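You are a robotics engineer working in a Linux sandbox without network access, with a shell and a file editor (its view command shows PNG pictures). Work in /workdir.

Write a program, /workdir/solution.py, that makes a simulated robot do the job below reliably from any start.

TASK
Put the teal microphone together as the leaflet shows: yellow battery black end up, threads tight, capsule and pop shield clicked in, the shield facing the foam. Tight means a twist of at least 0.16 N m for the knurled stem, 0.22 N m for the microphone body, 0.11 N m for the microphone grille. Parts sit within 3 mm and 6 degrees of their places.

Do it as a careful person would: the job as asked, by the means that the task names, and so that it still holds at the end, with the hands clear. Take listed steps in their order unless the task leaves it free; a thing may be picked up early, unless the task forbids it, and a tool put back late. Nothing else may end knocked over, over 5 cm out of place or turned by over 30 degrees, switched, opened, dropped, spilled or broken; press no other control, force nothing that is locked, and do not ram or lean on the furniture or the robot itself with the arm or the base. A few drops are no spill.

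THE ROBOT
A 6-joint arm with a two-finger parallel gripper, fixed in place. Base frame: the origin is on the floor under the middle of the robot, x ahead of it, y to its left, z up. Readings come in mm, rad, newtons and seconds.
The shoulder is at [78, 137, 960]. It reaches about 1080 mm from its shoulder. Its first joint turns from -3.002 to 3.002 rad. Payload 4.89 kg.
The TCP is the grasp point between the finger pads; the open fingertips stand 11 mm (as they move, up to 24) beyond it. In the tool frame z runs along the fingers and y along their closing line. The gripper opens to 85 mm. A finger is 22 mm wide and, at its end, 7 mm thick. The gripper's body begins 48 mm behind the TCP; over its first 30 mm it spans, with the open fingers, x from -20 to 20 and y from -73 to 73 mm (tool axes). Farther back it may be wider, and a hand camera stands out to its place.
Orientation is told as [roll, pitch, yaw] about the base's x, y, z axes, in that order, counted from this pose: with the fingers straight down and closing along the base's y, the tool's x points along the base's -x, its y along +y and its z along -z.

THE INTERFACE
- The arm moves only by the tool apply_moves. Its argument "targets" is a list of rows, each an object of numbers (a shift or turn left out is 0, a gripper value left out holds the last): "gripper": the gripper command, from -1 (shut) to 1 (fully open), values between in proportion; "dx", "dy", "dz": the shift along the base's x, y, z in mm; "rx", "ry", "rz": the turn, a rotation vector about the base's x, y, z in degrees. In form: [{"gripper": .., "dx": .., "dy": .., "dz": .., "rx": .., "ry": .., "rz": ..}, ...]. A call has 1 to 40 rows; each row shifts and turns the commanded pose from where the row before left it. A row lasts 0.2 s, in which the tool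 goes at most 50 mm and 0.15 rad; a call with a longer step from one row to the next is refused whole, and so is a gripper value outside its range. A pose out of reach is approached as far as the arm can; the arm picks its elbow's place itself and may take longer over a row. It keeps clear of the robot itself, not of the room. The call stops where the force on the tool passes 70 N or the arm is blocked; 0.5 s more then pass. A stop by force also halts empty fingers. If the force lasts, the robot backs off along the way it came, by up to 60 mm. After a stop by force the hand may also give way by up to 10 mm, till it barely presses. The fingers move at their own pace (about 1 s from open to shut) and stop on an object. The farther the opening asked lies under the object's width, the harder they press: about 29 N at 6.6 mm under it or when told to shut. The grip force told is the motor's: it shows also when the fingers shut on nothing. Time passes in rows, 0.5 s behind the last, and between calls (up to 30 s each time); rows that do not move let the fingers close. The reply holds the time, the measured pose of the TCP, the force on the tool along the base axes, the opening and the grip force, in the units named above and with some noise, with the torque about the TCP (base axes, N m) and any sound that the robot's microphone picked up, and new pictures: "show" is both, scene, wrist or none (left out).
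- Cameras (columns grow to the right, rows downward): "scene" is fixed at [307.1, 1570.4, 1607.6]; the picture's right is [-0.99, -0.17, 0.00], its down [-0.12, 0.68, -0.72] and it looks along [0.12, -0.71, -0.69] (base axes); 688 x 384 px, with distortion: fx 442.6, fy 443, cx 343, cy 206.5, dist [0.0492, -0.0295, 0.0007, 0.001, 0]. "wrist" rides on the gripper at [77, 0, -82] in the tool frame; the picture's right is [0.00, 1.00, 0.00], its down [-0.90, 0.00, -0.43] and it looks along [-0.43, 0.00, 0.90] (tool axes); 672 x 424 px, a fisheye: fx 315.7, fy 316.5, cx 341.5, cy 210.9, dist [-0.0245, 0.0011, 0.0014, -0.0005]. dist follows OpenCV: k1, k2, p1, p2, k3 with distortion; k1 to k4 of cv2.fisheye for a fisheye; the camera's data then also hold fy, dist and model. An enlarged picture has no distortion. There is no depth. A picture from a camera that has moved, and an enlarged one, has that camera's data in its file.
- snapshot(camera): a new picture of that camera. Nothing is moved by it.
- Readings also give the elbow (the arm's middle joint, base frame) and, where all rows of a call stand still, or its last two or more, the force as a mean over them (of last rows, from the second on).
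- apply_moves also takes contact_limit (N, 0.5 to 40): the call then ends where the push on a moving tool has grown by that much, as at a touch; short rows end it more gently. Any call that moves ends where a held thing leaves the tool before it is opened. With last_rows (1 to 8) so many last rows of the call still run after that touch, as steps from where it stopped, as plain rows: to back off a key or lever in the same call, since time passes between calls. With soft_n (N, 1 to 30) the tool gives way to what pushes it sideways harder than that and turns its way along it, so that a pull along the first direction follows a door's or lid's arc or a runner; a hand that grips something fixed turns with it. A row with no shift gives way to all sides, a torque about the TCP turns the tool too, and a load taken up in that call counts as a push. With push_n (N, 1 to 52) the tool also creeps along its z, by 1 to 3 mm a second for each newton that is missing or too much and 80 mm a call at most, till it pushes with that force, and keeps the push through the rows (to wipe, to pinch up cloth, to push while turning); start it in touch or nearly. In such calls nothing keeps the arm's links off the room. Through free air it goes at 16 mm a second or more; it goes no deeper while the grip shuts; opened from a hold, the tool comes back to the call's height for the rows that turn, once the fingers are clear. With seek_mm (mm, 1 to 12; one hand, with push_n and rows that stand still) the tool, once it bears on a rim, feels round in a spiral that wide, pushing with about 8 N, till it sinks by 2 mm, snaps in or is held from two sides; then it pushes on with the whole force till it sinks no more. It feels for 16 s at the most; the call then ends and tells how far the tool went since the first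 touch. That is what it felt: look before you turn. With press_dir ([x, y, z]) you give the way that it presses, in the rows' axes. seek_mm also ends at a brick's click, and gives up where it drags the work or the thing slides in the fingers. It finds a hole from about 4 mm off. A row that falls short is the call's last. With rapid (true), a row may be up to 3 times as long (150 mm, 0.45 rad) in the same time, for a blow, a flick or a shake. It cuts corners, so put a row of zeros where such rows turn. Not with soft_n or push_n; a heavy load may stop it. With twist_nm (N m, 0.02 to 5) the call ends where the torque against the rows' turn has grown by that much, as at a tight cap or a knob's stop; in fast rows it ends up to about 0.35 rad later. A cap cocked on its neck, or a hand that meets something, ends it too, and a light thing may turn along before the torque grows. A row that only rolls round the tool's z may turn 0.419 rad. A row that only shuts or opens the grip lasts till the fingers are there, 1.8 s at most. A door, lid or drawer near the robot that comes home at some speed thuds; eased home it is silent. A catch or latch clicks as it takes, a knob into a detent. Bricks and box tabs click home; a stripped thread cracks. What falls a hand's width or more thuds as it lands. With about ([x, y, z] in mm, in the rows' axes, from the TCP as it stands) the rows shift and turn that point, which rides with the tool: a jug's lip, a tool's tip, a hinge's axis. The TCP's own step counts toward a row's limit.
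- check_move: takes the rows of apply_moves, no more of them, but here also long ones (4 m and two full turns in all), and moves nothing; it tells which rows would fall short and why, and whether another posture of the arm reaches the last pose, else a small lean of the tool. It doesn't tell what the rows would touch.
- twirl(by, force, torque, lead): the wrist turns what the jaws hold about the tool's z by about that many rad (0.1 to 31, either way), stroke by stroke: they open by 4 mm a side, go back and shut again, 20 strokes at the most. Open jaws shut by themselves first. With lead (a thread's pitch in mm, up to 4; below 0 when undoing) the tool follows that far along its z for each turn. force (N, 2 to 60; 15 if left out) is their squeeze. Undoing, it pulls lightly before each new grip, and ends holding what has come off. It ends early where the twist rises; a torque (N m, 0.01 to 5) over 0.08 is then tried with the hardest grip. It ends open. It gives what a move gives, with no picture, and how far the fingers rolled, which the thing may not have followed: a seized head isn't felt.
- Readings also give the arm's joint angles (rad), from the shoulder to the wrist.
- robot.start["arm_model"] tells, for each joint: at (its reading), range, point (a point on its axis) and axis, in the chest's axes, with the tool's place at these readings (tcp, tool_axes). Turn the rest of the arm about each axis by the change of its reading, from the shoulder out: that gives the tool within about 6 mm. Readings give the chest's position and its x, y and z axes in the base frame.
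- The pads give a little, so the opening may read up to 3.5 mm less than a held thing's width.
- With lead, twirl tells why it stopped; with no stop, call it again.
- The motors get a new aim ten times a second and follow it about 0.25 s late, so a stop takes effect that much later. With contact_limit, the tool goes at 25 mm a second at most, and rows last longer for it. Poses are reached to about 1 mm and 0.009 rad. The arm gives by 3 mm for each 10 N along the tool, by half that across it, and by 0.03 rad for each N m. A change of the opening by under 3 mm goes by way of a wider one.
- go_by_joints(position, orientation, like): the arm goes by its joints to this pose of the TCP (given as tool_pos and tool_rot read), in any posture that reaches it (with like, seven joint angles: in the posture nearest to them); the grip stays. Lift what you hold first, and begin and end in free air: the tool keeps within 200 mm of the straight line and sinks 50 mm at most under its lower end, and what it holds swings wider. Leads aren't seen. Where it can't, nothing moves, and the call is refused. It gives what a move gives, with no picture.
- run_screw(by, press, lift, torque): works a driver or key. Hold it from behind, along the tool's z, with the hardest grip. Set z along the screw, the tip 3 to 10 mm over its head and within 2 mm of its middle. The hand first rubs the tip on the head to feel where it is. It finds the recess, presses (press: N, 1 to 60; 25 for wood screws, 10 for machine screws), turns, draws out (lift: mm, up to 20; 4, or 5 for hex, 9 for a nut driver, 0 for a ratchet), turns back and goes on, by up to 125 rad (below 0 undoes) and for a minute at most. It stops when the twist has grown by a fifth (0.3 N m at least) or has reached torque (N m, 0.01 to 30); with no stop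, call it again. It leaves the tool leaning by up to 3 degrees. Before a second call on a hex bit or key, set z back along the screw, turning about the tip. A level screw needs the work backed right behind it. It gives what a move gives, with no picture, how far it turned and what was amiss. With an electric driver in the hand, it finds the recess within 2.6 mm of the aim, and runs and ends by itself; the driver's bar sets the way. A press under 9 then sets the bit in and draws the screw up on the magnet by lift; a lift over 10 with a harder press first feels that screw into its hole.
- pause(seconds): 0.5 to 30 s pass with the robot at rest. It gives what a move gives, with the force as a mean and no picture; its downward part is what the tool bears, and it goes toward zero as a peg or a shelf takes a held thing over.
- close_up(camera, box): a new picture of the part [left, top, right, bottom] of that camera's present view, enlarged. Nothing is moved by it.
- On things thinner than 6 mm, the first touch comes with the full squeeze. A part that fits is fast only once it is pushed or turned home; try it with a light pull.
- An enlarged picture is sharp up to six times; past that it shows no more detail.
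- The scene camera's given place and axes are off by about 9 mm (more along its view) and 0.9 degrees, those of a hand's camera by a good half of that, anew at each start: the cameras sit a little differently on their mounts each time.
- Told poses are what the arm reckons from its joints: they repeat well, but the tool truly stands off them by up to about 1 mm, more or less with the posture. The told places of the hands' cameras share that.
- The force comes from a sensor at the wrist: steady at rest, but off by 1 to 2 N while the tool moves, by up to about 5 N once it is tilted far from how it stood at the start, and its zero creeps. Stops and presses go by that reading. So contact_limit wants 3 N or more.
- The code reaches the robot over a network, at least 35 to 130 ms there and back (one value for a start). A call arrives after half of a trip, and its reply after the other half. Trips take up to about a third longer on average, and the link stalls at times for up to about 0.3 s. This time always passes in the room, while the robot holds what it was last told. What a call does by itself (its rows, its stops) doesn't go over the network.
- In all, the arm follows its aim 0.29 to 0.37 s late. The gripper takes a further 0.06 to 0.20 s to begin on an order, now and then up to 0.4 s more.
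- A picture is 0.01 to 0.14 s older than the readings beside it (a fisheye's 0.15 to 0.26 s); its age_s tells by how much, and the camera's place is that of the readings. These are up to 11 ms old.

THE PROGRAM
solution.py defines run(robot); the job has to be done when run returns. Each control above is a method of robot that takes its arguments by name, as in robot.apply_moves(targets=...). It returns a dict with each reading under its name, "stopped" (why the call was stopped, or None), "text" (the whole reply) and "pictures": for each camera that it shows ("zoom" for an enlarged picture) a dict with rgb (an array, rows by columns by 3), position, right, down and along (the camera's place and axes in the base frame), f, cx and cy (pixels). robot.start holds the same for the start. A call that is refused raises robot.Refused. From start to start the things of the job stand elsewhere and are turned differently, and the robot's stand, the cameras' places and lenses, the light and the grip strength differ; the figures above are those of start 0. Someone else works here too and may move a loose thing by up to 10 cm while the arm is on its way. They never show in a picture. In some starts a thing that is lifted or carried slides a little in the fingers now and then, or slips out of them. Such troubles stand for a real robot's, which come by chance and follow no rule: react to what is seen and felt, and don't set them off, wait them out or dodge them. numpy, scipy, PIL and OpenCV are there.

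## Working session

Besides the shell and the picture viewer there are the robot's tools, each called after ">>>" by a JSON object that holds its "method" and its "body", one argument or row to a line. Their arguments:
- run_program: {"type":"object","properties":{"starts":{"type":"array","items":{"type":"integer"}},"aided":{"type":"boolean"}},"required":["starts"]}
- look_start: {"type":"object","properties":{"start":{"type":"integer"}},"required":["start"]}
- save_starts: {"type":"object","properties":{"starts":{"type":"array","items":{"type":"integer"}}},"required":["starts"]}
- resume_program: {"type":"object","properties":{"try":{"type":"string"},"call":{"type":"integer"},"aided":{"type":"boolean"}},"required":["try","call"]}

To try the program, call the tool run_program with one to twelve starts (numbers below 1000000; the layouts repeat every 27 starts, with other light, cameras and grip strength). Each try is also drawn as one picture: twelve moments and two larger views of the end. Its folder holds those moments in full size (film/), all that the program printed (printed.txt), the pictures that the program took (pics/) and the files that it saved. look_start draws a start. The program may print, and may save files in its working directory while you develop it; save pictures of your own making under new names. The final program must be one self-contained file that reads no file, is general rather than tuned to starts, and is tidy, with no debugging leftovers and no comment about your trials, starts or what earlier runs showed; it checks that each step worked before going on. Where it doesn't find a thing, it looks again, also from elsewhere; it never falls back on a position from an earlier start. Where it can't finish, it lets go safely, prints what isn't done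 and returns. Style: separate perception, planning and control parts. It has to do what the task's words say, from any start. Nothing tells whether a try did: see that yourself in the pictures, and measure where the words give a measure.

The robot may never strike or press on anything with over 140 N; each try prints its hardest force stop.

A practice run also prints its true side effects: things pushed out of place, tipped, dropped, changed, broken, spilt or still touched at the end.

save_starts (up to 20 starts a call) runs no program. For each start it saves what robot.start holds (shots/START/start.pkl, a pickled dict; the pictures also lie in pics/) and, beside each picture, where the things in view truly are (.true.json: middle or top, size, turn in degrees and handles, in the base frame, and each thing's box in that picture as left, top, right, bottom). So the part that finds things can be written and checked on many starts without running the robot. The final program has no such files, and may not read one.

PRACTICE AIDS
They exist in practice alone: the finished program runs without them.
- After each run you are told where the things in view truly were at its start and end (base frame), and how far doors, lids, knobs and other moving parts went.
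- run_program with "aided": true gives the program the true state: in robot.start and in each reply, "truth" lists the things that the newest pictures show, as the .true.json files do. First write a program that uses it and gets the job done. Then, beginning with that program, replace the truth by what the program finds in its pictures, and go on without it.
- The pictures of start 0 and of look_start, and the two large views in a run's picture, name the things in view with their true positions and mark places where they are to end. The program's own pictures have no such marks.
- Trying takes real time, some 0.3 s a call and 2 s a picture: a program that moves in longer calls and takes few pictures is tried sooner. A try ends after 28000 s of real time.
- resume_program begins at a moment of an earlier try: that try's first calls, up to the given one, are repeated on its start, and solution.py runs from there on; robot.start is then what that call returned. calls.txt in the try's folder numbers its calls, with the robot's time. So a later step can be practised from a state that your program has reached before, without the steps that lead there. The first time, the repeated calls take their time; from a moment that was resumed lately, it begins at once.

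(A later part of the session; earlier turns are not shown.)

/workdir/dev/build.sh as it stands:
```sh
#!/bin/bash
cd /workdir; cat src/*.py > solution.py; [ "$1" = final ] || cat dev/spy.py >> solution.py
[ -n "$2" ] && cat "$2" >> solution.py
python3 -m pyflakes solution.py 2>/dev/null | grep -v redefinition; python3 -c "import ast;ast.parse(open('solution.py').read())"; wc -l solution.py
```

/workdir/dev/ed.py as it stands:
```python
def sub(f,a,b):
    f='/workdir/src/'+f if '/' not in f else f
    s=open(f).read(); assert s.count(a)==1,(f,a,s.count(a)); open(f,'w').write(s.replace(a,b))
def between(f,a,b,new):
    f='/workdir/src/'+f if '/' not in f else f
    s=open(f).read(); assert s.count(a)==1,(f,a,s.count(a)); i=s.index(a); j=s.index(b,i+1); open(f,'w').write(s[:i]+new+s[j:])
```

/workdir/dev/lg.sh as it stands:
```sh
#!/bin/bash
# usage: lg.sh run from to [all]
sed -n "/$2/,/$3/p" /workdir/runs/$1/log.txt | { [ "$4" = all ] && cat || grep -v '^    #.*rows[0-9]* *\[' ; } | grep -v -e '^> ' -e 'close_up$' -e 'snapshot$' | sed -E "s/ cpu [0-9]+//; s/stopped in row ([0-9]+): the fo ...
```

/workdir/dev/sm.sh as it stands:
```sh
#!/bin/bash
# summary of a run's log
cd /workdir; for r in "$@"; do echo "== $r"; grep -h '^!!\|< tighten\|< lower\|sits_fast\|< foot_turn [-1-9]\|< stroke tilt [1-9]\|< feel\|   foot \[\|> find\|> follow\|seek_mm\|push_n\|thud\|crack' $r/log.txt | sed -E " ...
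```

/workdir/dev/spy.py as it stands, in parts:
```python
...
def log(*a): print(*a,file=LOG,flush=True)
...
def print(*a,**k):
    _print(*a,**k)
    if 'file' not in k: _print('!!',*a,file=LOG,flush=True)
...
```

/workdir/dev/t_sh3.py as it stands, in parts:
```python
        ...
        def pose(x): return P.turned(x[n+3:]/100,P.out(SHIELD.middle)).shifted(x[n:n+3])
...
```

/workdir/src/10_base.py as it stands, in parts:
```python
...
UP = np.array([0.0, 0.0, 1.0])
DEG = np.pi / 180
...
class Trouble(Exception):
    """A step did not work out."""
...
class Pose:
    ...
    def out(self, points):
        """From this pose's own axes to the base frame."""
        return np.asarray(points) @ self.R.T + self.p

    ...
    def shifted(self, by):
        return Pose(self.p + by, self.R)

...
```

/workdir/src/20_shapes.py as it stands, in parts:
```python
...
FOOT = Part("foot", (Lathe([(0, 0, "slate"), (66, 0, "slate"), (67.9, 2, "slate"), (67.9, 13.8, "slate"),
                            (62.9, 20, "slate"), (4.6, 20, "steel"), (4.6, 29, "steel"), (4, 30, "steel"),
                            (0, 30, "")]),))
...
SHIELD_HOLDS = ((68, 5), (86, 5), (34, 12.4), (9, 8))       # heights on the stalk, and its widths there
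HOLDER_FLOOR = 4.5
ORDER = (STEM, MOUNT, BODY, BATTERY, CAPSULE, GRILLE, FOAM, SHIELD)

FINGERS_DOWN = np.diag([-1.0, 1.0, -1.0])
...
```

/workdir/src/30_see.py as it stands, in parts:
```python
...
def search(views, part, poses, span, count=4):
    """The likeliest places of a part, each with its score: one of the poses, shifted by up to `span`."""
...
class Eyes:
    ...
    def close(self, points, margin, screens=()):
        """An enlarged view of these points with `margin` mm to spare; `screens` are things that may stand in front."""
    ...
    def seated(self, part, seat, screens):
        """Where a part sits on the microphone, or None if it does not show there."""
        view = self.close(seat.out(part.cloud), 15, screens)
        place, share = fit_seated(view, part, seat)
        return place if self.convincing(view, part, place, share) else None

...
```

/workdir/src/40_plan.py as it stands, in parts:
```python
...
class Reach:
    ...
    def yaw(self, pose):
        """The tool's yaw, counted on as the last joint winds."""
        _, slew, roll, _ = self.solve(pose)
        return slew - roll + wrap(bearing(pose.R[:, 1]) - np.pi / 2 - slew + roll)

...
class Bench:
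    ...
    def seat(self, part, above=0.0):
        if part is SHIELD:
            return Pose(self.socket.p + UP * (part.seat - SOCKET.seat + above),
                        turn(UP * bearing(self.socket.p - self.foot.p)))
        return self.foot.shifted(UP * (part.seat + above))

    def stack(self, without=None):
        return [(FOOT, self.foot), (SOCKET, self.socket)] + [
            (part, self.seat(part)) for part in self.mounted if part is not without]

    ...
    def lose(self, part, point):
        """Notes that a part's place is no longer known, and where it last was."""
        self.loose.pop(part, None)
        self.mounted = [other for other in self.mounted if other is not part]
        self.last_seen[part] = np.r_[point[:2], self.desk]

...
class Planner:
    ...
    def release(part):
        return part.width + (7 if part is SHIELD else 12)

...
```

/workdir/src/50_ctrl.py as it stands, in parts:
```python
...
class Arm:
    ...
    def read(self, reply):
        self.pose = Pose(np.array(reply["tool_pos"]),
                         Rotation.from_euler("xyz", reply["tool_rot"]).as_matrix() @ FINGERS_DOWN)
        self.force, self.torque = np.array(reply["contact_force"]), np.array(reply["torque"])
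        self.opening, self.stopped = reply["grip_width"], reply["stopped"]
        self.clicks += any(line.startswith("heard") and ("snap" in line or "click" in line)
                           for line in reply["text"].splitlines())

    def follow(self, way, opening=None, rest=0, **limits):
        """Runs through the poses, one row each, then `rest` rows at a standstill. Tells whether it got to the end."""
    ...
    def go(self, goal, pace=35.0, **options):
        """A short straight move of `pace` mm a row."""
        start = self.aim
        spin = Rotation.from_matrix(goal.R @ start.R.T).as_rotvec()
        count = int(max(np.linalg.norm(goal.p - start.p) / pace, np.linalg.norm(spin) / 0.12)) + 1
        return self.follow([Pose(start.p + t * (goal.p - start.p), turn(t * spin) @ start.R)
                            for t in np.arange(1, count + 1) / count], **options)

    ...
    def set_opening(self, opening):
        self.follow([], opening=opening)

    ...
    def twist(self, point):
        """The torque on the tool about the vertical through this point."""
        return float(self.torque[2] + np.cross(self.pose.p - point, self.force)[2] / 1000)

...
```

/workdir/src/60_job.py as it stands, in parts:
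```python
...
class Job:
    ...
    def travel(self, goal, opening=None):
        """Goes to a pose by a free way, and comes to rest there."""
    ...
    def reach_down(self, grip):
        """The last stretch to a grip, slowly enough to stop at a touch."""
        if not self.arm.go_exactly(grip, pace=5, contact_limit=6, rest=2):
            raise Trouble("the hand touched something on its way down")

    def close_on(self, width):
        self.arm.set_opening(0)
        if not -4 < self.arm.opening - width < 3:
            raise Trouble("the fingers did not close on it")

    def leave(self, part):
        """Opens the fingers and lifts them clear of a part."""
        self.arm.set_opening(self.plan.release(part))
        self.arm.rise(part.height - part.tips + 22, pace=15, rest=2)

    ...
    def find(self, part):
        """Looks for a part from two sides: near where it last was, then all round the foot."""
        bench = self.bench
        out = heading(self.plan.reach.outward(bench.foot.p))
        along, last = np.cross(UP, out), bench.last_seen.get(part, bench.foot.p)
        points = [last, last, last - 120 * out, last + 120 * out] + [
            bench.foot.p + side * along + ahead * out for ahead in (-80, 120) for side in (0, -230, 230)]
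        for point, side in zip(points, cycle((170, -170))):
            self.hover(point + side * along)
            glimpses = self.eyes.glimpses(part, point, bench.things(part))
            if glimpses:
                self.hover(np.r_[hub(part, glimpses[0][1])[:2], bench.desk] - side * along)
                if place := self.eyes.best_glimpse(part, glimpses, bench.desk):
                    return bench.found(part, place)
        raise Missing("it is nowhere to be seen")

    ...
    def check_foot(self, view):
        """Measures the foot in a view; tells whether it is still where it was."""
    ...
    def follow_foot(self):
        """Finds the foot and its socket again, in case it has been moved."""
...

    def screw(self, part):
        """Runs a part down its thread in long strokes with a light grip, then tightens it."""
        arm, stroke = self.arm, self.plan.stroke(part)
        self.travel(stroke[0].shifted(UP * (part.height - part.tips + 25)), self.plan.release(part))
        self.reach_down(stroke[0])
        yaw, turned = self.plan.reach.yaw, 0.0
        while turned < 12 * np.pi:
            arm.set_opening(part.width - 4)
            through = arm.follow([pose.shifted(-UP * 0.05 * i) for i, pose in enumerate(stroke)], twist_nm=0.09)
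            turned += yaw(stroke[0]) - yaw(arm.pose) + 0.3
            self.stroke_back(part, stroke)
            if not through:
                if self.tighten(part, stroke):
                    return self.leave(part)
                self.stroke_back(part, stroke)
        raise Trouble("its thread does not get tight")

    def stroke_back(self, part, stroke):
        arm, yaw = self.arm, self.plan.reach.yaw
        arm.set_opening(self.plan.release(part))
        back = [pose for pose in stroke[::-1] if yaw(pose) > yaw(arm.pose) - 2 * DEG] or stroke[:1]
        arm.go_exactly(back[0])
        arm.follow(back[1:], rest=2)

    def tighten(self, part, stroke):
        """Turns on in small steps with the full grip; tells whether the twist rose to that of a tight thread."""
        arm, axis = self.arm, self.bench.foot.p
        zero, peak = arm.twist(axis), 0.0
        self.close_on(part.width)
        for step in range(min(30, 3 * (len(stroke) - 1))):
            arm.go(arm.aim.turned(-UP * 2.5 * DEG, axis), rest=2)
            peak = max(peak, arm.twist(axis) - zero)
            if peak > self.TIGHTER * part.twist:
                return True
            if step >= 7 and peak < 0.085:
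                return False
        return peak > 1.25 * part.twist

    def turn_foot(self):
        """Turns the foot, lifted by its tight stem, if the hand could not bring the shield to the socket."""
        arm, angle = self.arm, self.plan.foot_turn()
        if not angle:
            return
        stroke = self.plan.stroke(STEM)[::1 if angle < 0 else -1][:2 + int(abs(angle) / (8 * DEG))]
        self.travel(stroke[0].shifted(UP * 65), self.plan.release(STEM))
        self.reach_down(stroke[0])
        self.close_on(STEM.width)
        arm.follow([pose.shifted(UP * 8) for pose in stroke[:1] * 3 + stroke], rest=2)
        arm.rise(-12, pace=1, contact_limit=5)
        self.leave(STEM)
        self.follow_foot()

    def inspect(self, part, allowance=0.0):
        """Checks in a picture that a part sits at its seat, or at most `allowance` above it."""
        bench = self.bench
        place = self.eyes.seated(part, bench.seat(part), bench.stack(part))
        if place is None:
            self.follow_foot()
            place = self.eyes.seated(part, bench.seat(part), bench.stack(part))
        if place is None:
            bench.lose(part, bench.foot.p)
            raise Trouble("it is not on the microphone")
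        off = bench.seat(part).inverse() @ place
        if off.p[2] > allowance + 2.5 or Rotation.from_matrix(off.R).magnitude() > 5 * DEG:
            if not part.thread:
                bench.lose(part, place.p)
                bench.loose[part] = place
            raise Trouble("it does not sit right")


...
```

```bash
cd /workdir; dev/sm.sh runs/017_* | cut -c1-900; echo; W=200 dev/lg.sh 017_start38 '===== grille' '===== foam' | head -70
```

```text
== runs/017_start28
feel_height desk 759.7 seen 760.4; foot [458.3 612.7 759.8] lean 0.0 err [ 0.3 -0.3 -0.2] tilt 0;> find knurled stem #47;L24.6;tighten T 15 19 20 24 23 29;> find shock mount #120;L59.9;L69.3;tighten T 21 23 29 28 28 34 28 22 22 22 21 6 6 30 42;L118.5;L139.4;L141.9;tighten T 16 15 16 16 16 21;L141.3;L20.5;!! The microphone is assembled.;!! clock 783 calls 353;
== runs/017_start29
feel_height desk 759.6 seen 760.0; foot [400.1 683.7 759.7] lean 0.0 err [ 0.1 -0.3 -0.3] tilt 0;L24.3;tighten T 20 22 24 29;L60.6;L68.5;tighten T 13 20 26 26 28 28 33 41;L118.5;L139.1;{push_n: 8 seek_mm: 4} stopped in row 3: it sank and bears again or is held from two sides; the commanded pose is now the measured one ;L142.5;tighten T 6 10 10 14 14 15 15 17 15 24;L140.8;L20.0;!! The microphone is assembled.;!! clock 687 calls 314;
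== runs/017_start30
feel_height desk 760.2 seen 760.3; foot [521.7 685.4 760.2] lean 0.0 err [-0.3 0.4 0.2] tilt 0;L24.8;tighten T 18 21 23 25 23 29;{push_n: 8 seek_mm: 4} stopped in row 3: it sank and bears again or is held from two sides; the commanded pose is now the measured one ;L60.5;L69.1;tighten T 22 28 27 28 36;L116.6;L139.0;L142.2;tighten T 7 7 8 12 12 16 15 16 19;L141.1;L20.3;!! The microphone is assembled.;!! clock 697 calls 312;
== runs/017_start32
feel_height desk 759.6 seen 759.7; foot [483.9 619.7 759.6] lean 0.0 err [-0.1 0.7 -0.4] tilt 0;L24.4;tighten T 5 9 13 12 18 23 23 28;L60.4;!! body: it is not to be seen in the fingers;> find body #141;L68.8;tighten T 17 23 25 22 17 5 6 26 27 30 38;L118.9;L138.9;L142.2;tighten T 10 12 13 15 18;L141.1;L19.6;!! The microphone is assembled.;!! clock 712 calls 341;
== runs/017_start35
feel_height desk 759.5 seen 759.8; foot [486.3 605.2 759.5] lean 0.0 err [ 0.3 0.2 -0.5] tilt 0;L24.8;tighten T 19 24 26;L60.2;L68.7;tighten T 18 8 2 22 27 27 25 31 39;{push_n: 5 seek_mm: 3} stopped in row 3: it sank and bears again or is held from two sides; the commanded pose is now the measured one ;L110.2;L139.0;L142.0;tighten T 17 19;L141.2;L20.2;!! The microphone is assembled.;!! clock 678 calls 307;
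== runs/017_start38
feel_height desk 759.2 seen 760.1; foot [518.8 790.1 759.3] lean 0.0 err [-0.2 -0.9 -0.7] tilt 0;L24.0;stroke tilt 12 yaw 132..-12;tighten T 17 20 21 25 29;L59.9;L68.3;stroke tilt 12 yaw 108..12;tighten F 5 4 6 2 5 5 5 6;tighten T 20 24 31 33 31 35 44;L118.9;L138.9;L142.8;stroke tilt 24 yaw 124..-4;tighten T 11 9 10 8 5 12 10 11 12 15 8 16 15 13 19;!! grille: it does not sit right;stroke tilt 24 yaw 124..-4;tighten T 6 13 20;> follow_foot #378;L141.3;L20.3;!! The microphone is assembled.;!! clock 846 calls 422;
== runs/017_start7
feel_height desk 760.6 seen 760.5; foot [518.4 565.6 760.6] lean 0.0 err [0.4 0.6 0.6] tilt 0;!! knurled stem: there is no room to take it;> find knurled stem #49;L24.8;tighten T 12 15 17 20 22 27;L60.2;L67.7;tighten T 15 20 25 26 27 28 30 25 17 3 -1 34 42;L117.9;L139.6;L142.4;tighten T 11 11 15 16 17 18;L142.2;{push_n: 8 seek_mm: 4} stopped in row 3: it sank and bears again or is held from two sides; the commanded pose is now the measured one [heard: snap];L20.7;!! The microphone is assembled.;!! clock 760 calls 354;

===== grille #280 t563
< pick tilt 15 yaw 62 room 40
 #281 t567 rows8 g60 [427.4, 699.1, 914.8] yaw62.2 F [-1.3, 0.0, 0.8] tz 0.0 w 60.5 0.1 
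 ? grille share 0.94 colour 0.86 ev 0.57
< confirm [428.2 703.2 759.3] lean 0.0 err [ 0.2 0.2 -0.7] tilt 0
 #286 t574 rows14 {contact_limit: 6} [427.0, 700.3, 798.4] yaw62.1 F [-0.6, 0.4, 1.3] tz 0.04 w 60.5 0.1 
 ? grille share 0.97 colour 0.83 ev 0.59
< confirm [428.1 703. 759.3] lean 0.0 err [ 0.1 0. -0.7] tilt 0
 #288 t576 rows1 g0 [427.1, 700.3, 798.6] yaw62.1 F [-0.9, 0.3, 1.3] tz 0.03 w 42.1 38.2 
 ? grille share 0.86 colour 0.69 ev 0.52
< measure_held ([519.5 789.1 927.7] lean 0.3 err [ 0.4 0. -0.3] tilt 0, held, array([ 7.5, -0.4, 38.3]))
< check_foot (True, [519.2 789.5 759.3] lean 0.0 err [ 0.2 -0.5 -0.7] tilt 0)
 #296 t588 rows13 {contact_limit: 4} [517.8, 787.7, 941.1] yaw59.9 F [-0.8, 2.2, 1.6] tz 0.01 w 42.1 37.7 stopped in row 7: the force on the tool changed by as much as was asked; the commanded pose no
< lower (np.True_, h 142.8)
 #297 t591 rows8 {twist_nm: 0.1} [516.5, 788.9, 940.5] yaw19.9 F [-0.1, 5.9, 0.4] tz 0.04 w 42.1 37.1 
 #298 t593 rows1 g54 [516.5, 789.1, 940.6] yaw19.7 F [0.1, 0.5, 0.3] tz 0.02 w 53.7 0.0 
 ? grille share 0.97 colour 0.75 ev 0.60
< seated (array([-0.1, 0.3, 3.9]), array([0., 0., 0.]))
< inspect {: [519.0, 790.0, 927.0], : -74.0, tilt: 0, foot_top_z: [902.0, 952.0]}
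< stroke tilt 24 yaw 124..-4
 #301 t600 rows18 g54 [521.6, 784.6, 999.3] yaw123.6 F [-1.7, -1.8, 1.8] tz -0.11 w 53.7 0.0 
 #302 t604 rows15 {contact_limit: 6} [521.4, 786.2, 939.7] yaw123.5 F [-1.5, -1.7, 2.1] tz -0.09 w 53.7 0.1 
 #303 t606 rows1 g38 [521.7, 786.3, 939.9] yaw123.5 F [-1.4, -1.2, 2.3] tz -0.12 w 41.3 14.3 
 #304 t610 rows17 {twist_nm: 0.09} [514.6, 790.5, 939.3] yaw-4.2 F [-0.5, 1.7, -0.1] tz -0.03 w 41.3 15.0 
 #305 t611 rows1 g54 [514.6, 790.5, 939.3] yaw-4.2 F [0.1, 1.4, -0.2] tz -0.07 w 54.3 0.1 
 #308 t618 rows1 g38 [521.9, 785.3, 939.0] yaw123.6 F [1.0, -0.2, 2.1] tz -0.13 w 42.1 18.0 
 #309 t622 rows17 {twist_nm: 0.09} [513.6, 790.4, 938.7] yaw-4.2 F [-3.1, 3.9, -0.4] tz -0.01 w 42.1 17.7 
 #310 t624 rows1 g54 [513.5, 790.5, 938.7] yaw-4.5 F [0.3, 1.6, -0.8] tz -0.07 w 54.0 0.0 
 #313 t631 rows1 g38 [523.0, 784.9, 938.9] yaw124.1 F [-1.9, -1.5, 2.0] tz -0.13 w 42.1 18.4 
 #314 t635 rows17 {twist_nm: 0.09} [513.0, 790.5, 938.7] yaw-4.1 F [-7.2, 5.4, -0.2] tz -0.02 w 42.1 18.7 
 #315 t637 rows1 g54 [512.8, 790.6, 938.7] yaw-4.1 F [0.1, 1.6, -1.0] tz -0.04 w 54.0 0.1 
 #318 t645 rows1 g38 [523.8, 783.6, 938.9] yaw124.0 F [-4.0, -3.6, 1.6] tz -0.12 w 41.6 14.7 
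 #319 t649 rows17 {twist_nm: 0.09} [514.9, 789.5, 939.2] yaw-3.9 F [-7.2, 3.5, 0.7] tz -0.03 w 41.6 13.9 
 #320 t651 rows1 g54 [515.6, 789.9, 939.0] yaw-3.7 F [-0.3, 1.8, -0.8] tz -0.08 w 54.3 0.1 
 #323 t658 rows1 g38 [523.7, 783.4, 938.0] yaw123.6 F [-2.4, -2.2, 1.7] tz -0.15 w 41.6 16.9 
 #324 t663 rows17 {twist_nm: 0.09} [513.7, 790.1, 938.5] yaw-4.3 F [-8.9, 4.1, 0.8] tz 0.02 w 41.6 17.2 
 #325 t665 rows1 g54 [511.6, 790.9, 938.0] yaw-4.3 F [0.1, 1.2, -0.6] tz -0.06 w 54.8 0.0 
 #328 t673 rows1 g38 [526.0, 781.5, 939.2] yaw123.9 F [-7.4, -7.5, 3.3] tz -0.04 w 41.3 14.1 
 #329 t676 rows17 {twist_nm: 0.09} [516.7, 782.9, 939.9] yaw55.8 F [-6.7, -5.0, 0.3] tz -0.06 w 41.3 14.3 stopped in row 11: the torque grew by the amount asked; the commanded pose is now the measured
 #330 t678 rows1 g54 [514.2, 782.1, 938.8] yaw56.1 F [-0.5, 0.0, 1.1] tz 0.01 w 54.3 0.1 
 #333 t684 rows1 g0 [524.7, 785.3, 942.0] yaw123.6 F [-8.8, -9.0, 4.2] tz -0.04 w 41.6 37.9 
< tighten True 11 9 10 8 5 12 10 11 12 15 8 16 15 13 19
 #349 t707 rows1 g54 [519.8, 784.7, 941.6] yaw86.4 F [-1.0, -1.0, 1.9] tz -0.04 w 54.3 0.0 
 ? grille share 0.69 colour 0.95 ev 0.44
< seated (array([0.3, 0. , 3.4]), array([0., 0., 0.]))
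!! grille: it does not sit right
 #352 t710 rows1 g66 [523.6, 786.0, 999.1] yaw86.1 F [-0.9, -1.0, 1.3] tz -0.03 w 66.4 0.1 
===== grille #353 t713
 ? grille share 0.71 colour 0.92 ev 0.45
< seated (array([0.1, 0.1, 4.9]), array([0., 0., 0.]))
< inspect {: [520.0, 792.0, 925.0], : -87.0, tilt: 0, foot_top_z: [900.0, 950.0]}
< stroke tilt 24 yaw 124..-4
 #355 t716 rows12 g54 [526.6, 787.1, 1001.4] yaw123.5 F [-1.3, -1.8, 1.3] tz -0.12 w 54.3 0.2 
 #356 t720 rows15 {contact_limit: 6} [521.4, 786.3, 939.3] yaw123.5 F [-1.3, -1.9, 1.8] tz -0.09 w 54.3 0.1 
 #357 t721 rows1 g38 [522.6, 786.6, 939.8] yaw124.1 F [2.3, 3.7, 3.5] tz -0.14 w 42.1 20.8 
 #358 t726 rows17 {twist_nm: 0.09} [513.9, 791.0, 939.6] yaw-3.8 F [1.3, 9.0, 0.9] tz 0.0 w 42.1 20.6 
 #359 t728 rows1 g54 [513.9, 791.4, 939.5] yaw-3.7 F [0.4, 1.2, -0.6] tz -0.05 w 54.0 0.2 
 #362 t735 rows1 g38 [523.9, 784.5, 939.1] yaw123.2 F [2.7, 0.1, 3.1] tz -0.18 w 41.6 18.5 
 #363 t739 rows17 {twist_nm: 0.09} [512.4, 790.4, 939.3] yaw-4.7 F [-3.6, 10.1, 2.0] tz 0.03 w 41.6 18.2 
 #364 t742 rows1 g54 [512.0, 791.7, 938.8] yaw-4.7 F [0.0, 1.5, -0.5] tz -0.06 w 54.8 0.0 
 #367 t749 rows1 g38 [525.7, 782.4, 938.6] yaw123.8 F [1.6, -0.4, 1.4] tz -0.13 w 41.3 14.9 
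 #368 t751 rows17 {twist_nm: 0.09} [519.4, 781.0, 938.4] yaw85.4 F [-3.2, -1.9, 1.7] tz -0.18 w 41.3 14.7 stopped in row 8: the torque grew by the amount asked; the commanded pose is now the measured 
 #369 t753 rows1 g54 [520.5, 780.9, 938.3] yaw85.7 F [-1.1, -1.0, 1.4] tz -0.05 w 54.3 0.1 
 #372 t758 rows1 g0 [523.1, 786.4, 939.9] yaw123.9 F [3.5, 3.4, 3.0] tz -0.14 w 41.6 38.2 
< tighten True 6 13 20
 #376 t764 rows1 g54 [522.5, 786.1, 939.7] yaw116.4 F [-1.5, -1.2, 1.6] tz -0.09 w 54.3 0.1 
 ? grille share 0.28 colour 0.97 ev 0.21
< seated None
 #380 t773 rows20 g85 [443.5, 660.5, 1095.5] yaw59.9 F [-0.7, -0.2, -0.5] tz 0.04 w 85.3 0.0 
< check_foot (True, [519.7 790.8 759.3] lean 0.0 err [-0.3 -0.2 -0.7] tilt 0)
```

```bash
cd /workdir && W=200 dev/lg.sh 017_start32 '===== body' '< lower' | head -50; grep -h '^  ? ' runs/01[67]_*/log.txt | awk '{n=$2; if($3!="share"){n=$2"_"$3; s=$5;c=$7}else{s=$4;c=$6}; print n,s,c}' > /tmp/q.txt; wc -l /tmp/q.txt
```

```text
===== body #123 t267
< pick tilt 0 yaw 59 room 40
 #124 t270 rows8 g60 [384.6, 535.6, 945.8] yaw58.9 F [0.0, -1.0, 0.5] tz 0.01 w 60.9 0.0 
 ? body share 0.95 colour 0.71 ev 0.64
< confirm [384.3 536.8 759.6] lean 0.0 err [ 0.3 -0.2 -0.6] tilt 0
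 #129 t277 rows16 {contact_limit: 6} [383.9, 536.7, 819.7] yaw58.9 F [0.4, -0.5, 1.1] tz 0.02 w 60.9 0.0 
 ? body share 0.95 colour 0.72 ev 0.62
< confirm [384.4 536.9 759.6] lean 0.0 err [ 0.4 -0.1 -0.6] tilt 0
 #131 t280 rows1 g0 [383.9, 536.7, 819.8] yaw58.9 F [-0.1, -0.1, 0.9] tz 0.04 w 42.0 24.2 
 ? body share 0.48 colour 0.42 ev 0.18
!! body: it is not to be seen in the fingers
 ? body share 0.56 colour 0.40 ev 0.15
 #139 t294 rows40 {contact_limit: 3.5} [384.0, 536.9, 841.0] yaw58.9 F [-0.1, -0.6, -1.5] tz 0.01 w 41.6 22.7 stopped in row 23: the force on the tool changed by as much as was asked; the commanded po
 #140 t295 rows1 g54 [384.1, 536.9, 841.2] yaw58.9 F [0.2, -1.0, -0.1] tz 0.0 w 53.1 0.0 
===== body #141 t297
 #142 t301 rows14 g85 [260.2, 691.2, 1095.1] yaw73.7 F [0.4, -1.9, 0.6] tz -0.01 w 85.3 0.1 
 ? body share 0.94 colour 0.76 ev 0.70
 ? body share 0.29 colour 0.38 ev 0.11
 ? body share 0.35 colour 0.27 ev 0.07
 ? body share 0.37 colour 0.36 ev 0.07
 ? body share 0.31 colour 0.20 ev 0.04
 ? body share 0.64 colour 0.75 ev 0.44
< glimpses 
 g 0.70 [384.1 537.7 759.8] lean 0.0 err [ 0.1 0.7 -0.4] tilt 0
 g 0.44 [384.3 537.7 827.4] lean 180.0 err [ 0.3 0.7 -14.4] tilt 0
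 #148 t311 rows13 g85 [568.8, 483.7, 1095.8] yaw43.8 F [0.0, -0.8, -0.5] tz -0.01 w 85.3 0.0 
 d share 0.90 merits 0.69 0.69 [384.3 537.4 759.1] lean 0.0 err [ 0.3 0.4 -1.1] tilt 0
 d share 0.66 merits 0.43 0.27 [382.9 538.3 831. ] lean 180.0 err [ -1.1 1.3 -10.8] tilt 0
< find ([384.3 537.4 759.6] lean 0.0 err [ 0.3 0.4 -0.6] tilt 0, {: [384.0, 537.0, 801.0], : -54.0, tilt: 0, foot_top_z: [760.0, 842.0]})
< pick tilt 0 yaw 59 room 40
 #151 t316 rows13 g60 [384.8, 537.7, 945.5] yaw58.9 F [0.0, -0.6, 0.2] tz 0.03 w 60.5 0.1 
 ? body share 0.94 colour 0.71 ev 0.64
< confirm [384. 537.6 759.6] lean 0.0 err [ 0. 0.6 -0.6] tilt 0
 #156 t322 rows15 {contact_limit: 6} [384.3, 537.8, 821.0] yaw58.9 F [0.2, -0.5, 0.8] tz 0.02 w 60.5 0.1 
 ? body share 0.92 colour 0.75 ev 0.62
< confirm [384. 537.4 759.6] lean 0.0 err [ 0. 0.4 -0.6] tilt 0
 #158 t325 rows1 g0 [384.2, 537.9, 821.1] yaw58.9 F [0.1, -0.7, 0.5] tz 0.03 w 41.6 23.8 
 ? body share 0.89 colour 0.68 ev 0.60
< measure_held ([484.1 620.1 855.7] lean 0.2 err [ 0.2 -0. -0.5] tilt 0, held, array([ 0.5, -0.3, 61.1]))
< check_foot (True, [483.6 619.6 759.6] lean 0.0 err [-0.4 -0.4 -0.4] tilt 0)
 #166 t336 rows14 {contact_limit: 4} [483.7, 620.2, 889.5] yaw55.6 F [0.3, -0.3, -1.9] tz 0.01 w 41.6 23.7 stopped in row 9: the force on the tool changed by as much as was asked; the commanded pose n
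< lower (np.True_, h 68.8)
585 /tmp/q.txt
```

```bash
cd /workdir && cat > dev/t_turn.py <<'E'
import re,sys,glob
for f in sys.argv[1:]:
    L=open(f+'/log.txt').read().splitlines(); out=f[-12:]; part=None; tot=0; prev=None; fmax=0; mode=None
    for l in L:
        if l.startswith('> screw'): part=l.split()[-2]; tot=0; fmax=0; n=0
        m=re.search(r'rows(\d+) (\{.*?\})? .*yaw(-?[\d.]+) F \[(.*?), (.*?), (.*?)\].* w ([\d.]+) ([\d.]+)',l)
        if m and part:
            y=float(m[3]); 
            if m[2] and 'twist' in m[2]:
                d=(prev-y)%360; tot+=d; n+=1
            elif float(m[8])>8 and int(m[1])==3: tot+=2.5
            if float(m[8])>8: fmax=max(fmax,(float(m[4])**2+float(m[5])**2)**.5)
        if m: prev=float(m[3])
        if l.startswith('< tighten True'): out+=' | %s %d/%d F%.0f'%(part,tot,n,fmax); part=None
    print(out)
E
python3 dev/t_turn.py runs/013_* runs/016_* runs/017_*; grep -n "inspect {" runs/017_start38/log.txt | cut -c1-200 | sed -E "s/'size.*'yaw'//"
```

```text
s/013_start0 | stem 1029/4 F1 | body 1069/4 F4 | grille 1037/4 F4
/013_start11
/013_start12 | stem 1031/4 F2 | body 1066/4 F3 | grille 1031/4 F4
/013_start13 | stem 1040/4 F3 | body 1069/4 F3 | grille 1035/4 F2
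s/013_start3 | stem 1034/4 F2 | body 1062/4 F4 | grille 1032/4 F3
s/013_start5 | stem 1042/4 F2 | body 1078/4 F2 | grille 1042/4 F1
s/013_start8 | stem 1041/4 F4 | body 1082/4 F5 | grille 1039/4 F3
/016_start10 | stem 1038/4 F4 | body 1057/4 F4 | grille 1047/4 F5
/016_start27 | stem 1028/4 F4 | body 1061/4 F2 | grille 1032/4 F3
/016_start31 | stem 1031/4 F4 | body 1066/4 F3 | grille 1040/4 F3
/016_start38 | stem 1042/8 F11 | body 1064/11 F10 | grille 1058/9 F12
s/016_start6 | stem 1037/4 F3 | body 1078/4 F4 | grille 1028/4 F1
s/016_start7
s/016_start9 | stem 1041/4 F5 | body 1061/4 F3 | grille 1041/4 F4
/017_start28 | stem 1036/4 F3 | body 1083/4 F2 | grille 1048/4 F1
/017_start29 | stem 1036/4 F3 | body 1070/4 F1 | grille 1056/4 F6
/017_start30 | stem 1043/4 F4 | body 1057/4 F1 | grille 1049/4 F3
/017_start32 | stem 1039/4 F4 | body 1066/4 F4 | grille 1035/4 F4
/017_start35 | stem 1028/4 F4 | body 1058/4 F7 | grille 1030/4 F5
/017_start38 | stem 1034/8 F5 | body 1062/12 F10 | grille 745/6 F14 | grille 301/3 F11
s/017_start7 | stem 1035/4 F3 | body 1074/4 F2 | grille 1041/4 F3
104:< inspect {'name': 'knurled stem', 'centre': [518.0, 790.0, 811.0], : -135.0, 'tilt': 0, 'foot_top_z': [784.0, 838.0]} cpu 0
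164:< inspect {'name': 'knurled stem', 'centre': [519.0, 790.0, 807.0], : -87.0, 'tilt': 0, 'foot_top_z': [780.0, 834.0]} cpu 0
207:< inspect {'name': 'shock mount', 'centre': [519.0, 790.0, 831.0], : -56.0, 'tilt': 0, 'foot_top_z': [820.0, 842.0]} cpu 0
249:< inspect {'name': 'microphone body', 'centre': [519.0, 790.0, 869.0], : 86.0, 'tilt': 0, 'foot_top_z': [828.0, 910.0]} cpu 0
344:< inspect {'name': 'microphone body', 'centre': [519.0, 790.0, 865.0], : 107.0, 'tilt': 0, 'foot_top_z': [824.0, 906.0]} cpu 0
385:< inspect {'name': 'yellow battery', 'centre': [519.0, 790.0, 884.0], : -127.0, 'tilt': 0, 'foot_top_z': [859.0, 909.0]} cpu 0
426:< inspect {'name': 'microphone capsule', 'centre': [519.0, 790.0, 916.0], : 68.0, 'tilt': 0, 'foot_top_z': [899.0, 933.0]} cpu 0
468:< inspect {'name': 'microphone grille', 'centre': [519.0, 790.0, 927.0], : -74.0, 'tilt': 0, 'foot_top_z': [902.0, 952.0]} cpu 0
538:< inspect {'name': 'microphone grille', 'centre': [520.0, 792.0, 925.0], : -87.0, 'tilt': 0, 'foot_top_z': [900.0, 950.0]} cpu 0
582:< inspect {'name': 'microphone grille', 'centre': [520.0, 791.0, 924.0], : -27.0, 'tilt': 0, 'foot_top_z': [899.0, 949.0]} cpu 0
623:< inspect {'name': 'foam cover', 'centre': [521.0, 792.0, 930.0], : 7.0, 'tilt': 0, 'foot_top_z': [901.0, 959.0]} cpu 0
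664:< inspect {'name': 'pop shield', 'centre': [484.0, 754.0, 871.0], : -135.0, 'tilt': 0, 'foot_top_z': [780.0, 961.0]} cpu 0
```

```bash
cd /workdir && cat > /tmp/e.py <<'E'
exec(open('/workdir/dev/ed.py').read())
between('60_job.py','    def screw(self, part):','    def turn_foot(self):','''    def screw(self, part):
        """Runs a part down its thread in long strokes with a light grip, then tightens it.

        A thread that gets tight early may only be binding, so it has to get tight a second time at the same place.
        """
        arm, stroke, yaw = self.arm, self.plan.stroke(part), self.plan.reach.yaw
        self.travel(stroke[0].shifted(UP * (part.height - part.tips + 25)), self.plan.release(part))
        self.reach_down(stroke[0])
        turned, tight_at = 0.0, -np.inf
        for _ in range(int(3 * THREAD_TURN / (yaw(stroke[0]) - yaw(stroke[-1]))) + 3):
            arm.set_opening(part.width - 4)
            through = arm.follow([pose.shifted(-UP * 0.05 * i) for i, pose in enumerate(stroke)], twist_nm=0.09)
            turned += yaw(stroke[0]) - yaw(arm.pose)
            self.stroke_back(part, stroke)
            if through:
                continue
            if self.tighten(part, stroke):
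                if turned > 0.88 * THREAD_TURN or turned < tight_at + 45 * DEG:
                    return self.leave(part)
                tight_at = turned
            self.stroke_back(part, stroke)
        raise Trouble("its thread does not get tight")

    def stroke_back(self, part, stroke):
        arm, yaw = self.arm, self.plan.reach.yaw
        arm.set_opening(self.plan.release(part))
        back = [pose for pose in stroke[::-1] if yaw(pose) > yaw(arm.pose) - 2 * DEG] or stroke[:1]
        arm.follow(back, rest=2)

    def tighten(self, part, stroke):
        """Turns on in small steps with the full grip; tells whether the twist rose to that of a tight thread.

        The hand gives way sideways meanwhile, since a side load makes a thread bind.
        """
        arm, axis = self.arm, self.bench.foot.p
        zero, unloaded, peak = arm.twist(axis), arm.force, 0.0
        self.close_on(part.width)
        for step in range(min(30, 3 * (len(stroke) - 1))):
            way = np.clip(0.1 * (arm.force - unloaded), -1, 1) * [1, 1, 0]
            arm.go(arm.aim.turned(-UP * 2.5 * DEG, axis).shifted(way), rest=2)
            peak = max(peak, arm.twist(axis) - zero)
            if peak > self.TIGHTER * part.twist:
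                return True
            if step >= 7 and peak < 0.085:
                return False
        return peak > 1.25 * part.twist

''')
sub('20_shapes.py','''HOLDER_FLOOR = 4.5
''','''HOLDER_FLOOR = 4.5
THREAD_TURN = 6 * np.pi     # each thread takes three turns
''')
between('60_job.py','''        bench = self.bench
        place = self.eyes.seated(part, bench.seat(part), bench.stack(part))
        if place is None:
            self.follow_foot()''','''        if place is None:
            bench.lose(part, bench.foot.p)''','''        bench, place = self.bench, None
        if self.check_foot(self.eyes.close(bench.foot.out(FOOT.cloud), 8)):
            place = self.eyes.seated(part, bench.seat(part), bench.stack(part))
        if place is None:
            self.follow_foot()
            place = self.eyes.seated(part, bench.seat(part), bench.stack(part))
''')
E
python3 /tmp/e.py; sed -n '/def inspect/,/^def run/p' src/60_job.py
```

```text
    def inspect(self, part, allowance=0.0):
        """Checks in a picture that a part sits at its seat, or at most `allowance` above it."""
        bench, place = self.bench, None
        if self.check_foot(self.eyes.close(bench.foot.out(FOOT.cloud), 8)):
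            place = self.eyes.seated(part, bench.seat(part), bench.stack(part))
        if place is None:
            self.follow_foot()
            place = self.eyes.seated(part, bench.seat(part), bench.stack(part))
        if place is None:
            bench.lose(part, bench.foot.p)
            raise Trouble("it is not on the microphone")
        off = bench.seat(part).inverse() @ place
        if off.p[2] > allowance + 2.5 or Rotation.from_matrix(off.R).magnitude() > 5 * DEG:
            if not part.thread:
                bench.lose(part, place.p)
                bench.loose[part] = place
            raise Trouble("it does not sit right")


def run(robot):
```

```bash
cd /workdir && grep -l "foot_turn -\?[1-9]" runs/*/log.txt; dev/build.sh
```

```text
runs/012_start4/log.txt
1970 solution.py
```

>>> {"method": "run_program", "body": {
  "starts": [38,11,65,33,34,39,40],
  "aided": true
}}

```text
start 38: the program ran to its end; ended at 747 s after 357 calls; force stops 0; side effects: none; picture: runs/018_start38/film.png
truly, at the start (base frame, mm): round microphone foot middle [519.0, 791.0, 778.0], turned -133.0 degrees; shock mount middle [650.0, 709.0, 771.0], turned -49.0 degrees; yellow battery middle [645.0, 633.0, 785.0], turned -173.0 degrees; foam cover middle [384.0, 868.0, 789.0], turned 33.0 degrees; knurled stem middle [610.0, 501.0, 787.0], turned -113.0 degrees; microphone body middle [539.0, 623.0, 801.0], turned 118.0 degrees; microphone capsule middle [617.0, 564.0, 777.0], turned 53.0 degrees; microphone grille middle [428.0, 703.0, 785.0], turned -32.0 degrees; pop shield middle [733.0, 551.0, 855.0], turned 50.0 degrees
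truly, at the end (base frame, mm): round microphone foot middle [519.0, 790.0, 778.0], turned -133.0 degrees; shock mount middle [519.0, 790.0, 831.0], turned -65.0 degrees; foam cover middle [519.0, 790.0, 930.0], turned 15.0 degrees; knurled stem middle [519.0, 790.0, 807.0], turned -91.0 degrees; microphone body middle [519.0, 790.0, 865.0], turned 107.0 degrees; pop shield middle [483.0, 752.0, 871.0], turned -133.0 degrees; usb stick middle [679.0, 834.0, 764.0], turned -25.0 degrees
truly, parts that move: racing game case lid turns from 0 (shut) to 115 (open) degrees: 115 at the start, 115 to 115 on the way, 115 at the end
The microphone is assembled.
clock 747 calls 357 cpu 81 rss 590

start 11: the program ran to its end; ended at 765 s after 356 calls; force stops 0; side effects: none; picture: runs/018_start11/film.png
truly, at the start (base frame, mm): round microphone foot middle [519.0, 791.0, 778.0], turned -133.0 degrees; shock mount middle [650.0, 709.0, 771.0], turned -49.0 degrees; yellow battery middle [645.0, 633.0, 785.0], turned -173.0 degrees; foam cover middle [384.0, 868.0, 789.0], turned 33.0 degrees; knurled stem middle [610.0, 501.0, 787.0], turned -113.0 degrees; microphone body middle [539.0, 623.0, 801.0], turned 118.0 degrees; microphone capsule middle [617.0, 564.0, 777.0], turned 53.0 degrees; microphone grille middle [428.0, 703.0, 785.0], turned -32.0 degrees; pop shield middle [733.0, 551.0, 855.0], turned 50.0 degrees
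truly, at the end (base frame, mm): round microphone foot middle [519.0, 791.0, 778.0], turned -133.0 degrees; shock mount middle [520.0, 791.0, 831.0], turned -64.0 degrees; foam cover middle [520.0, 791.0, 930.0], turned 15.0 degrees; knurled stem middle [519.0, 791.0, 807.0], turned -91.0 degrees; microphone body middle [519.0, 791.0, 865.0], turned 110.0 degrees; pop shield middle [484.0, 753.0, 871.0], turned -133.0 degrees; usb stick middle [679.0, 834.0, 764.0], turned -25.0 degrees
truly, parts that move: racing game case lid turns from 0 (shut) to 115 (open) degrees: 115 at the start, 115 to 115 on the way, 115 at the end
The microphone is assembled.
clock 765 calls 356 cpu 76 rss 564

start 65: the program ran to its end; ended at 730 s after 366 calls; force stops 0; side effects: none; picture: runs/018_start65/film.png
truly, at the start (base frame, mm): round microphone foot middle [519.0, 791.0, 778.0], turned -133.0 degrees; shock mount middle [650.0, 709.0, 771.0], turned -49.0 degrees; yellow battery middle [644.0, 633.0, 785.0], turned -173.0 degrees; foam cover middle [384.0, 868.0, 789.0], turned 33.0 degrees; knurled stem middle [610.0, 501.0, 787.0], turned -113.0 degrees; microphone body middle [538.0, 624.0, 801.0], turned 118.0 degrees; microphone capsule middle [617.0, 564.0, 777.0], turned 53.0 degrees; microphone grille middle [428.0, 703.0, 785.0], turned -32.0 degrees; pop shield middle [732.0, 551.0, 855.0], turned 50.0 degrees
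truly, at the end (base frame, mm): round microphone foot middle [518.0, 790.0, 778.0], turned -133.0 degrees; shock mount middle [517.0, 790.0, 831.0], turned -62.0 degrees; foam cover middle [518.0, 791.0, 930.0], turned 15.0 degrees; knurled stem middle [518.0, 790.0, 807.0], turned -103.0 degrees; microphone body middle [518.0, 790.0, 865.0], turned 109.0 degrees; pop shield middle [482.0, 752.0, 871.0], turned -133.0 degrees; usb stick middle [678.0, 835.0, 764.0], turned -25.0 degrees
truly, parts that move: racing game case lid turns from 0 (shut) to 115 (open) degrees: 115 at the start, 115 to 115 on the way, 115 at the end
The microphone is assembled.
clock 730 calls 366 cpu 79 rss 599

start 33: the program ran to its end; ended at 662 s after 305 calls; force stops 0; side effects: none; picture: runs/018_start33/film.png
truly, at the start (base frame, mm): round microphone foot middle [618.0, 620.0, 778.0], turned 27.0 degrees; shock mount middle [772.0, 540.0, 771.0], turned 17.0 degrees; yellow battery middle [528.0, 510.0, 785.0], turned 79.0 degrees; foam cover middle [428.0, 766.0, 789.0], turned -39.0 degrees; knurled stem middle [471.0, 641.0, 787.0], turned -138.0 degrees; microphone body middle [355.0, 716.0, 801.0], turned 47.0 degrees; microphone capsule middle [723.0, 488.0, 777.0], turned 128.0 degrees; microphone grille middle [486.0, 714.0, 785.0], turned 122.0 degrees; pop shield middle [763.0, 394.0, 855.0], turned 57.0 degrees
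truly, at the end (base frame, mm): round microphone foot middle [618.0, 620.0, 778.0], turned 27.0 degrees; shock mount middle [618.0, 620.0, 831.0], turned 18.0 degrees; foam cover middle [618.0, 620.0, 930.0], turned -95.0 degrees; knurled stem middle [618.0, 620.0, 807.0], turned -147.0 degrees; microphone body middle [618.0, 620.0, 865.0], turned 7.0 degrees; pop shield middle [665.0, 643.0, 871.0], turned -153.0 degrees; usb stick middle [750.0, 693.0, 764.0], turned -25.0 degrees; wooden parts holder middle [746.0, 375.0, 770.0], turned -33.0 degrees
truly, parts that move: racing game case lid turns from 0 (shut) to 115 (open) degrees: 115 at the start, 115 to 115 on the way, 115 at the end; puzzle game case lid turns from 0 (shut) to 115 (open) degrees: 108 at the start, 108 to 108 on the way, 108 at the end
The microphone is assembled.
clock 662 calls 305 cpu 89 rss 601

start 34: the program ran to its end; ended at 660 s after 310 calls; force stops 0; side effects: none; picture: runs/018_start34/film.png
truly, at the start (base frame, mm): round microphone foot middle [518.0, 565.0, 778.0], turned 42.0 degrees; shock mount middle [608.0, 435.0, 771.0], turned 62.0 degrees; yellow battery middle [575.0, 380.0, 785.0], turned 159.0 degrees; foam cover middle [394.0, 715.0, 789.0], turned 24.0 degrees; knurled stem middle [367.0, 624.0, 787.0], turned -93.0 degrees; microphone body middle [292.0, 638.0, 801.0], turned 14.0 degrees; microphone capsule middle [656.0, 301.0, 777.0], turned 166.0 degrees; microphone grille middle [454.0, 464.0, 785.0], turned 161.0 degrees; pop shield middle [747.0, 408.0, 855.0], turned 22.0 degrees
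truly, at the end (base frame, mm): round microphone foot middle [518.0, 565.0, 778.0], turned 42.0 degrees; shock mount middle [518.0, 565.0, 831.0], turned 73.0 degrees; foam cover middle [519.0, 565.0, 930.0], turned -14.0 degrees; knurled stem middle [518.0, 565.0, 807.0], turned -66.0 degrees; microphone body middle [518.0, 565.0, 865.0], turned -23.0 degrees; pop shield middle [557.0, 600.0, 871.0], turned 42.0 degrees; usb stick middle [679.0, 622.0, 764.0], turned -25.0 degrees
truly, parts that move: racing game case lid turns from 0 (shut) to 115 (open) degrees: 115 at the start, 115 to 115 on the way, 115 at the end; puzzle game case lid turns from 0 (shut) to 115 (open) degrees: 108 at the start, 108 to 108 on the way, 108 at the end
The microphone is assembled.
clock 660 calls 310 cpu 88 rss 585

start 39: the program ran to its end; ended at 776 s after 332 calls; force stops 0; side effects: none; picture: runs/018_start39/film.png
truly, at the start (base frame, mm): round microphone foot middle [492.0, 660.0, 778.0], turned 142.0 degrees; shock mount middle [577.0, 547.0, 771.0], turned -2.0 degrees; yellow battery middle [720.0, 395.0, 785.0], turned 80.0 degrees; foam cover middle [393.0, 801.0, 789.0], turned 37.0 degrees; knurled stem middle [354.0, 611.0, 787.0], turned -5.0 degrees; microphone body middle [369.0, 708.0, 801.0], turned 2.0 degrees; microphone capsule middle [558.0, 414.0, 777.0], turned -124.0 degrees; microphone grille middle [412.0, 566.0, 785.0], turned 158.0 degrees; pop shield middle [668.0, 494.0, 855.0], turned 63.0 degrees
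truly, at the end (base frame, mm): round microphone foot middle [492.0, 660.0, 778.0], turned 142.0 degrees; shock mount middle [493.0, 660.0, 831.0], turned -59.0 degrees; foam cover middle [493.0, 660.0, 930.0], turned -6.0 degrees; knurled stem middle [492.0, 660.0, 807.0], turned -101.0 degrees; microphone body middle [492.0, 660.0, 865.0], turned -28.0 degrees; pop shield middle [452.0, 692.0, 871.0], turned 141.0 degrees; wooden parts holder middle [654.0, 473.0, 770.0], turned -27.0 degrees; usb stick middle [679.0, 693.0, 764.0], turned -25.0 degrees
truly, parts that move: racing game case lid turns from 0 (shut) to 115 (open) degrees: 115 at the start, 115 to 115 on the way, 115 at the end; puzzle game case lid turns from 0 (shut) to 115 (open) degrees: 108 at the start, 108 to 108 on the way, 108 at the end
The microphone is assembled.
clock 776 calls 332 cpu 124 rss 595

start 40: the program ran to its end; ended at 681 s after 312 calls; force stops 0; side effects: none; picture: runs/018_start40/film.png
truly, at the start (base frame, mm): round microphone foot middle [409.0, 715.0, 778.0], turned -42.0 degrees; shock mount middle [558.0, 650.0, 771.0], turned 101.0 degrees; yellow battery middle [334.0, 623.0, 785.0], turned -153.0 degrees; foam cover middle [327.0, 908.0, 789.0], turned -60.0 degrees; knurled stem middle [253.0, 769.0, 787.0], turned -141.0 degrees; microphone body middle [243.0, 840.0, 801.0], turned 35.0 degrees; microphone capsule middle [479.0, 799.0, 777.0], turned 75.0 degrees; microphone grille middle [334.0, 809.0, 785.0], turned -131.0 degrees; pop shield middle [582.0, 528.0, 855.0], turned 64.0 degrees
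truly, at the end (base frame, mm): round microphone foot middle [409.0, 715.0, 778.0], turned -42.0 degrees; shock mount middle [410.0, 715.0, 831.0], turned 103.0 degrees; foam cover middle [410.0, 716.0, 930.0], turned -102.0 degrees; knurled stem middle [409.0, 715.0, 807.0], turned 159.0 degrees; microphone body middle [409.0, 715.0, 865.0], turned -20.0 degrees; pop shield middle [448.0, 680.0, 871.0], turned 139.0 degrees; wooden parts holder middle [567.0, 508.0, 770.0], turned -26.0 degrees; usb stick middle [572.0, 799.0, 764.0], turned -25.0 degrees
truly, parts that move: racing game case lid turns from 0 (shut) to 115 (open) degrees: 115 at the start, 115 to 115 on the way, 115 at the end; puzzle game case lid turns from 0 (shut) to 115 (open) degrees: 108 at the start, 108 to 108 on the way, 108 at the end
The microphone is assembled.
clock 681 calls 312 cpu 86 rss 547
```

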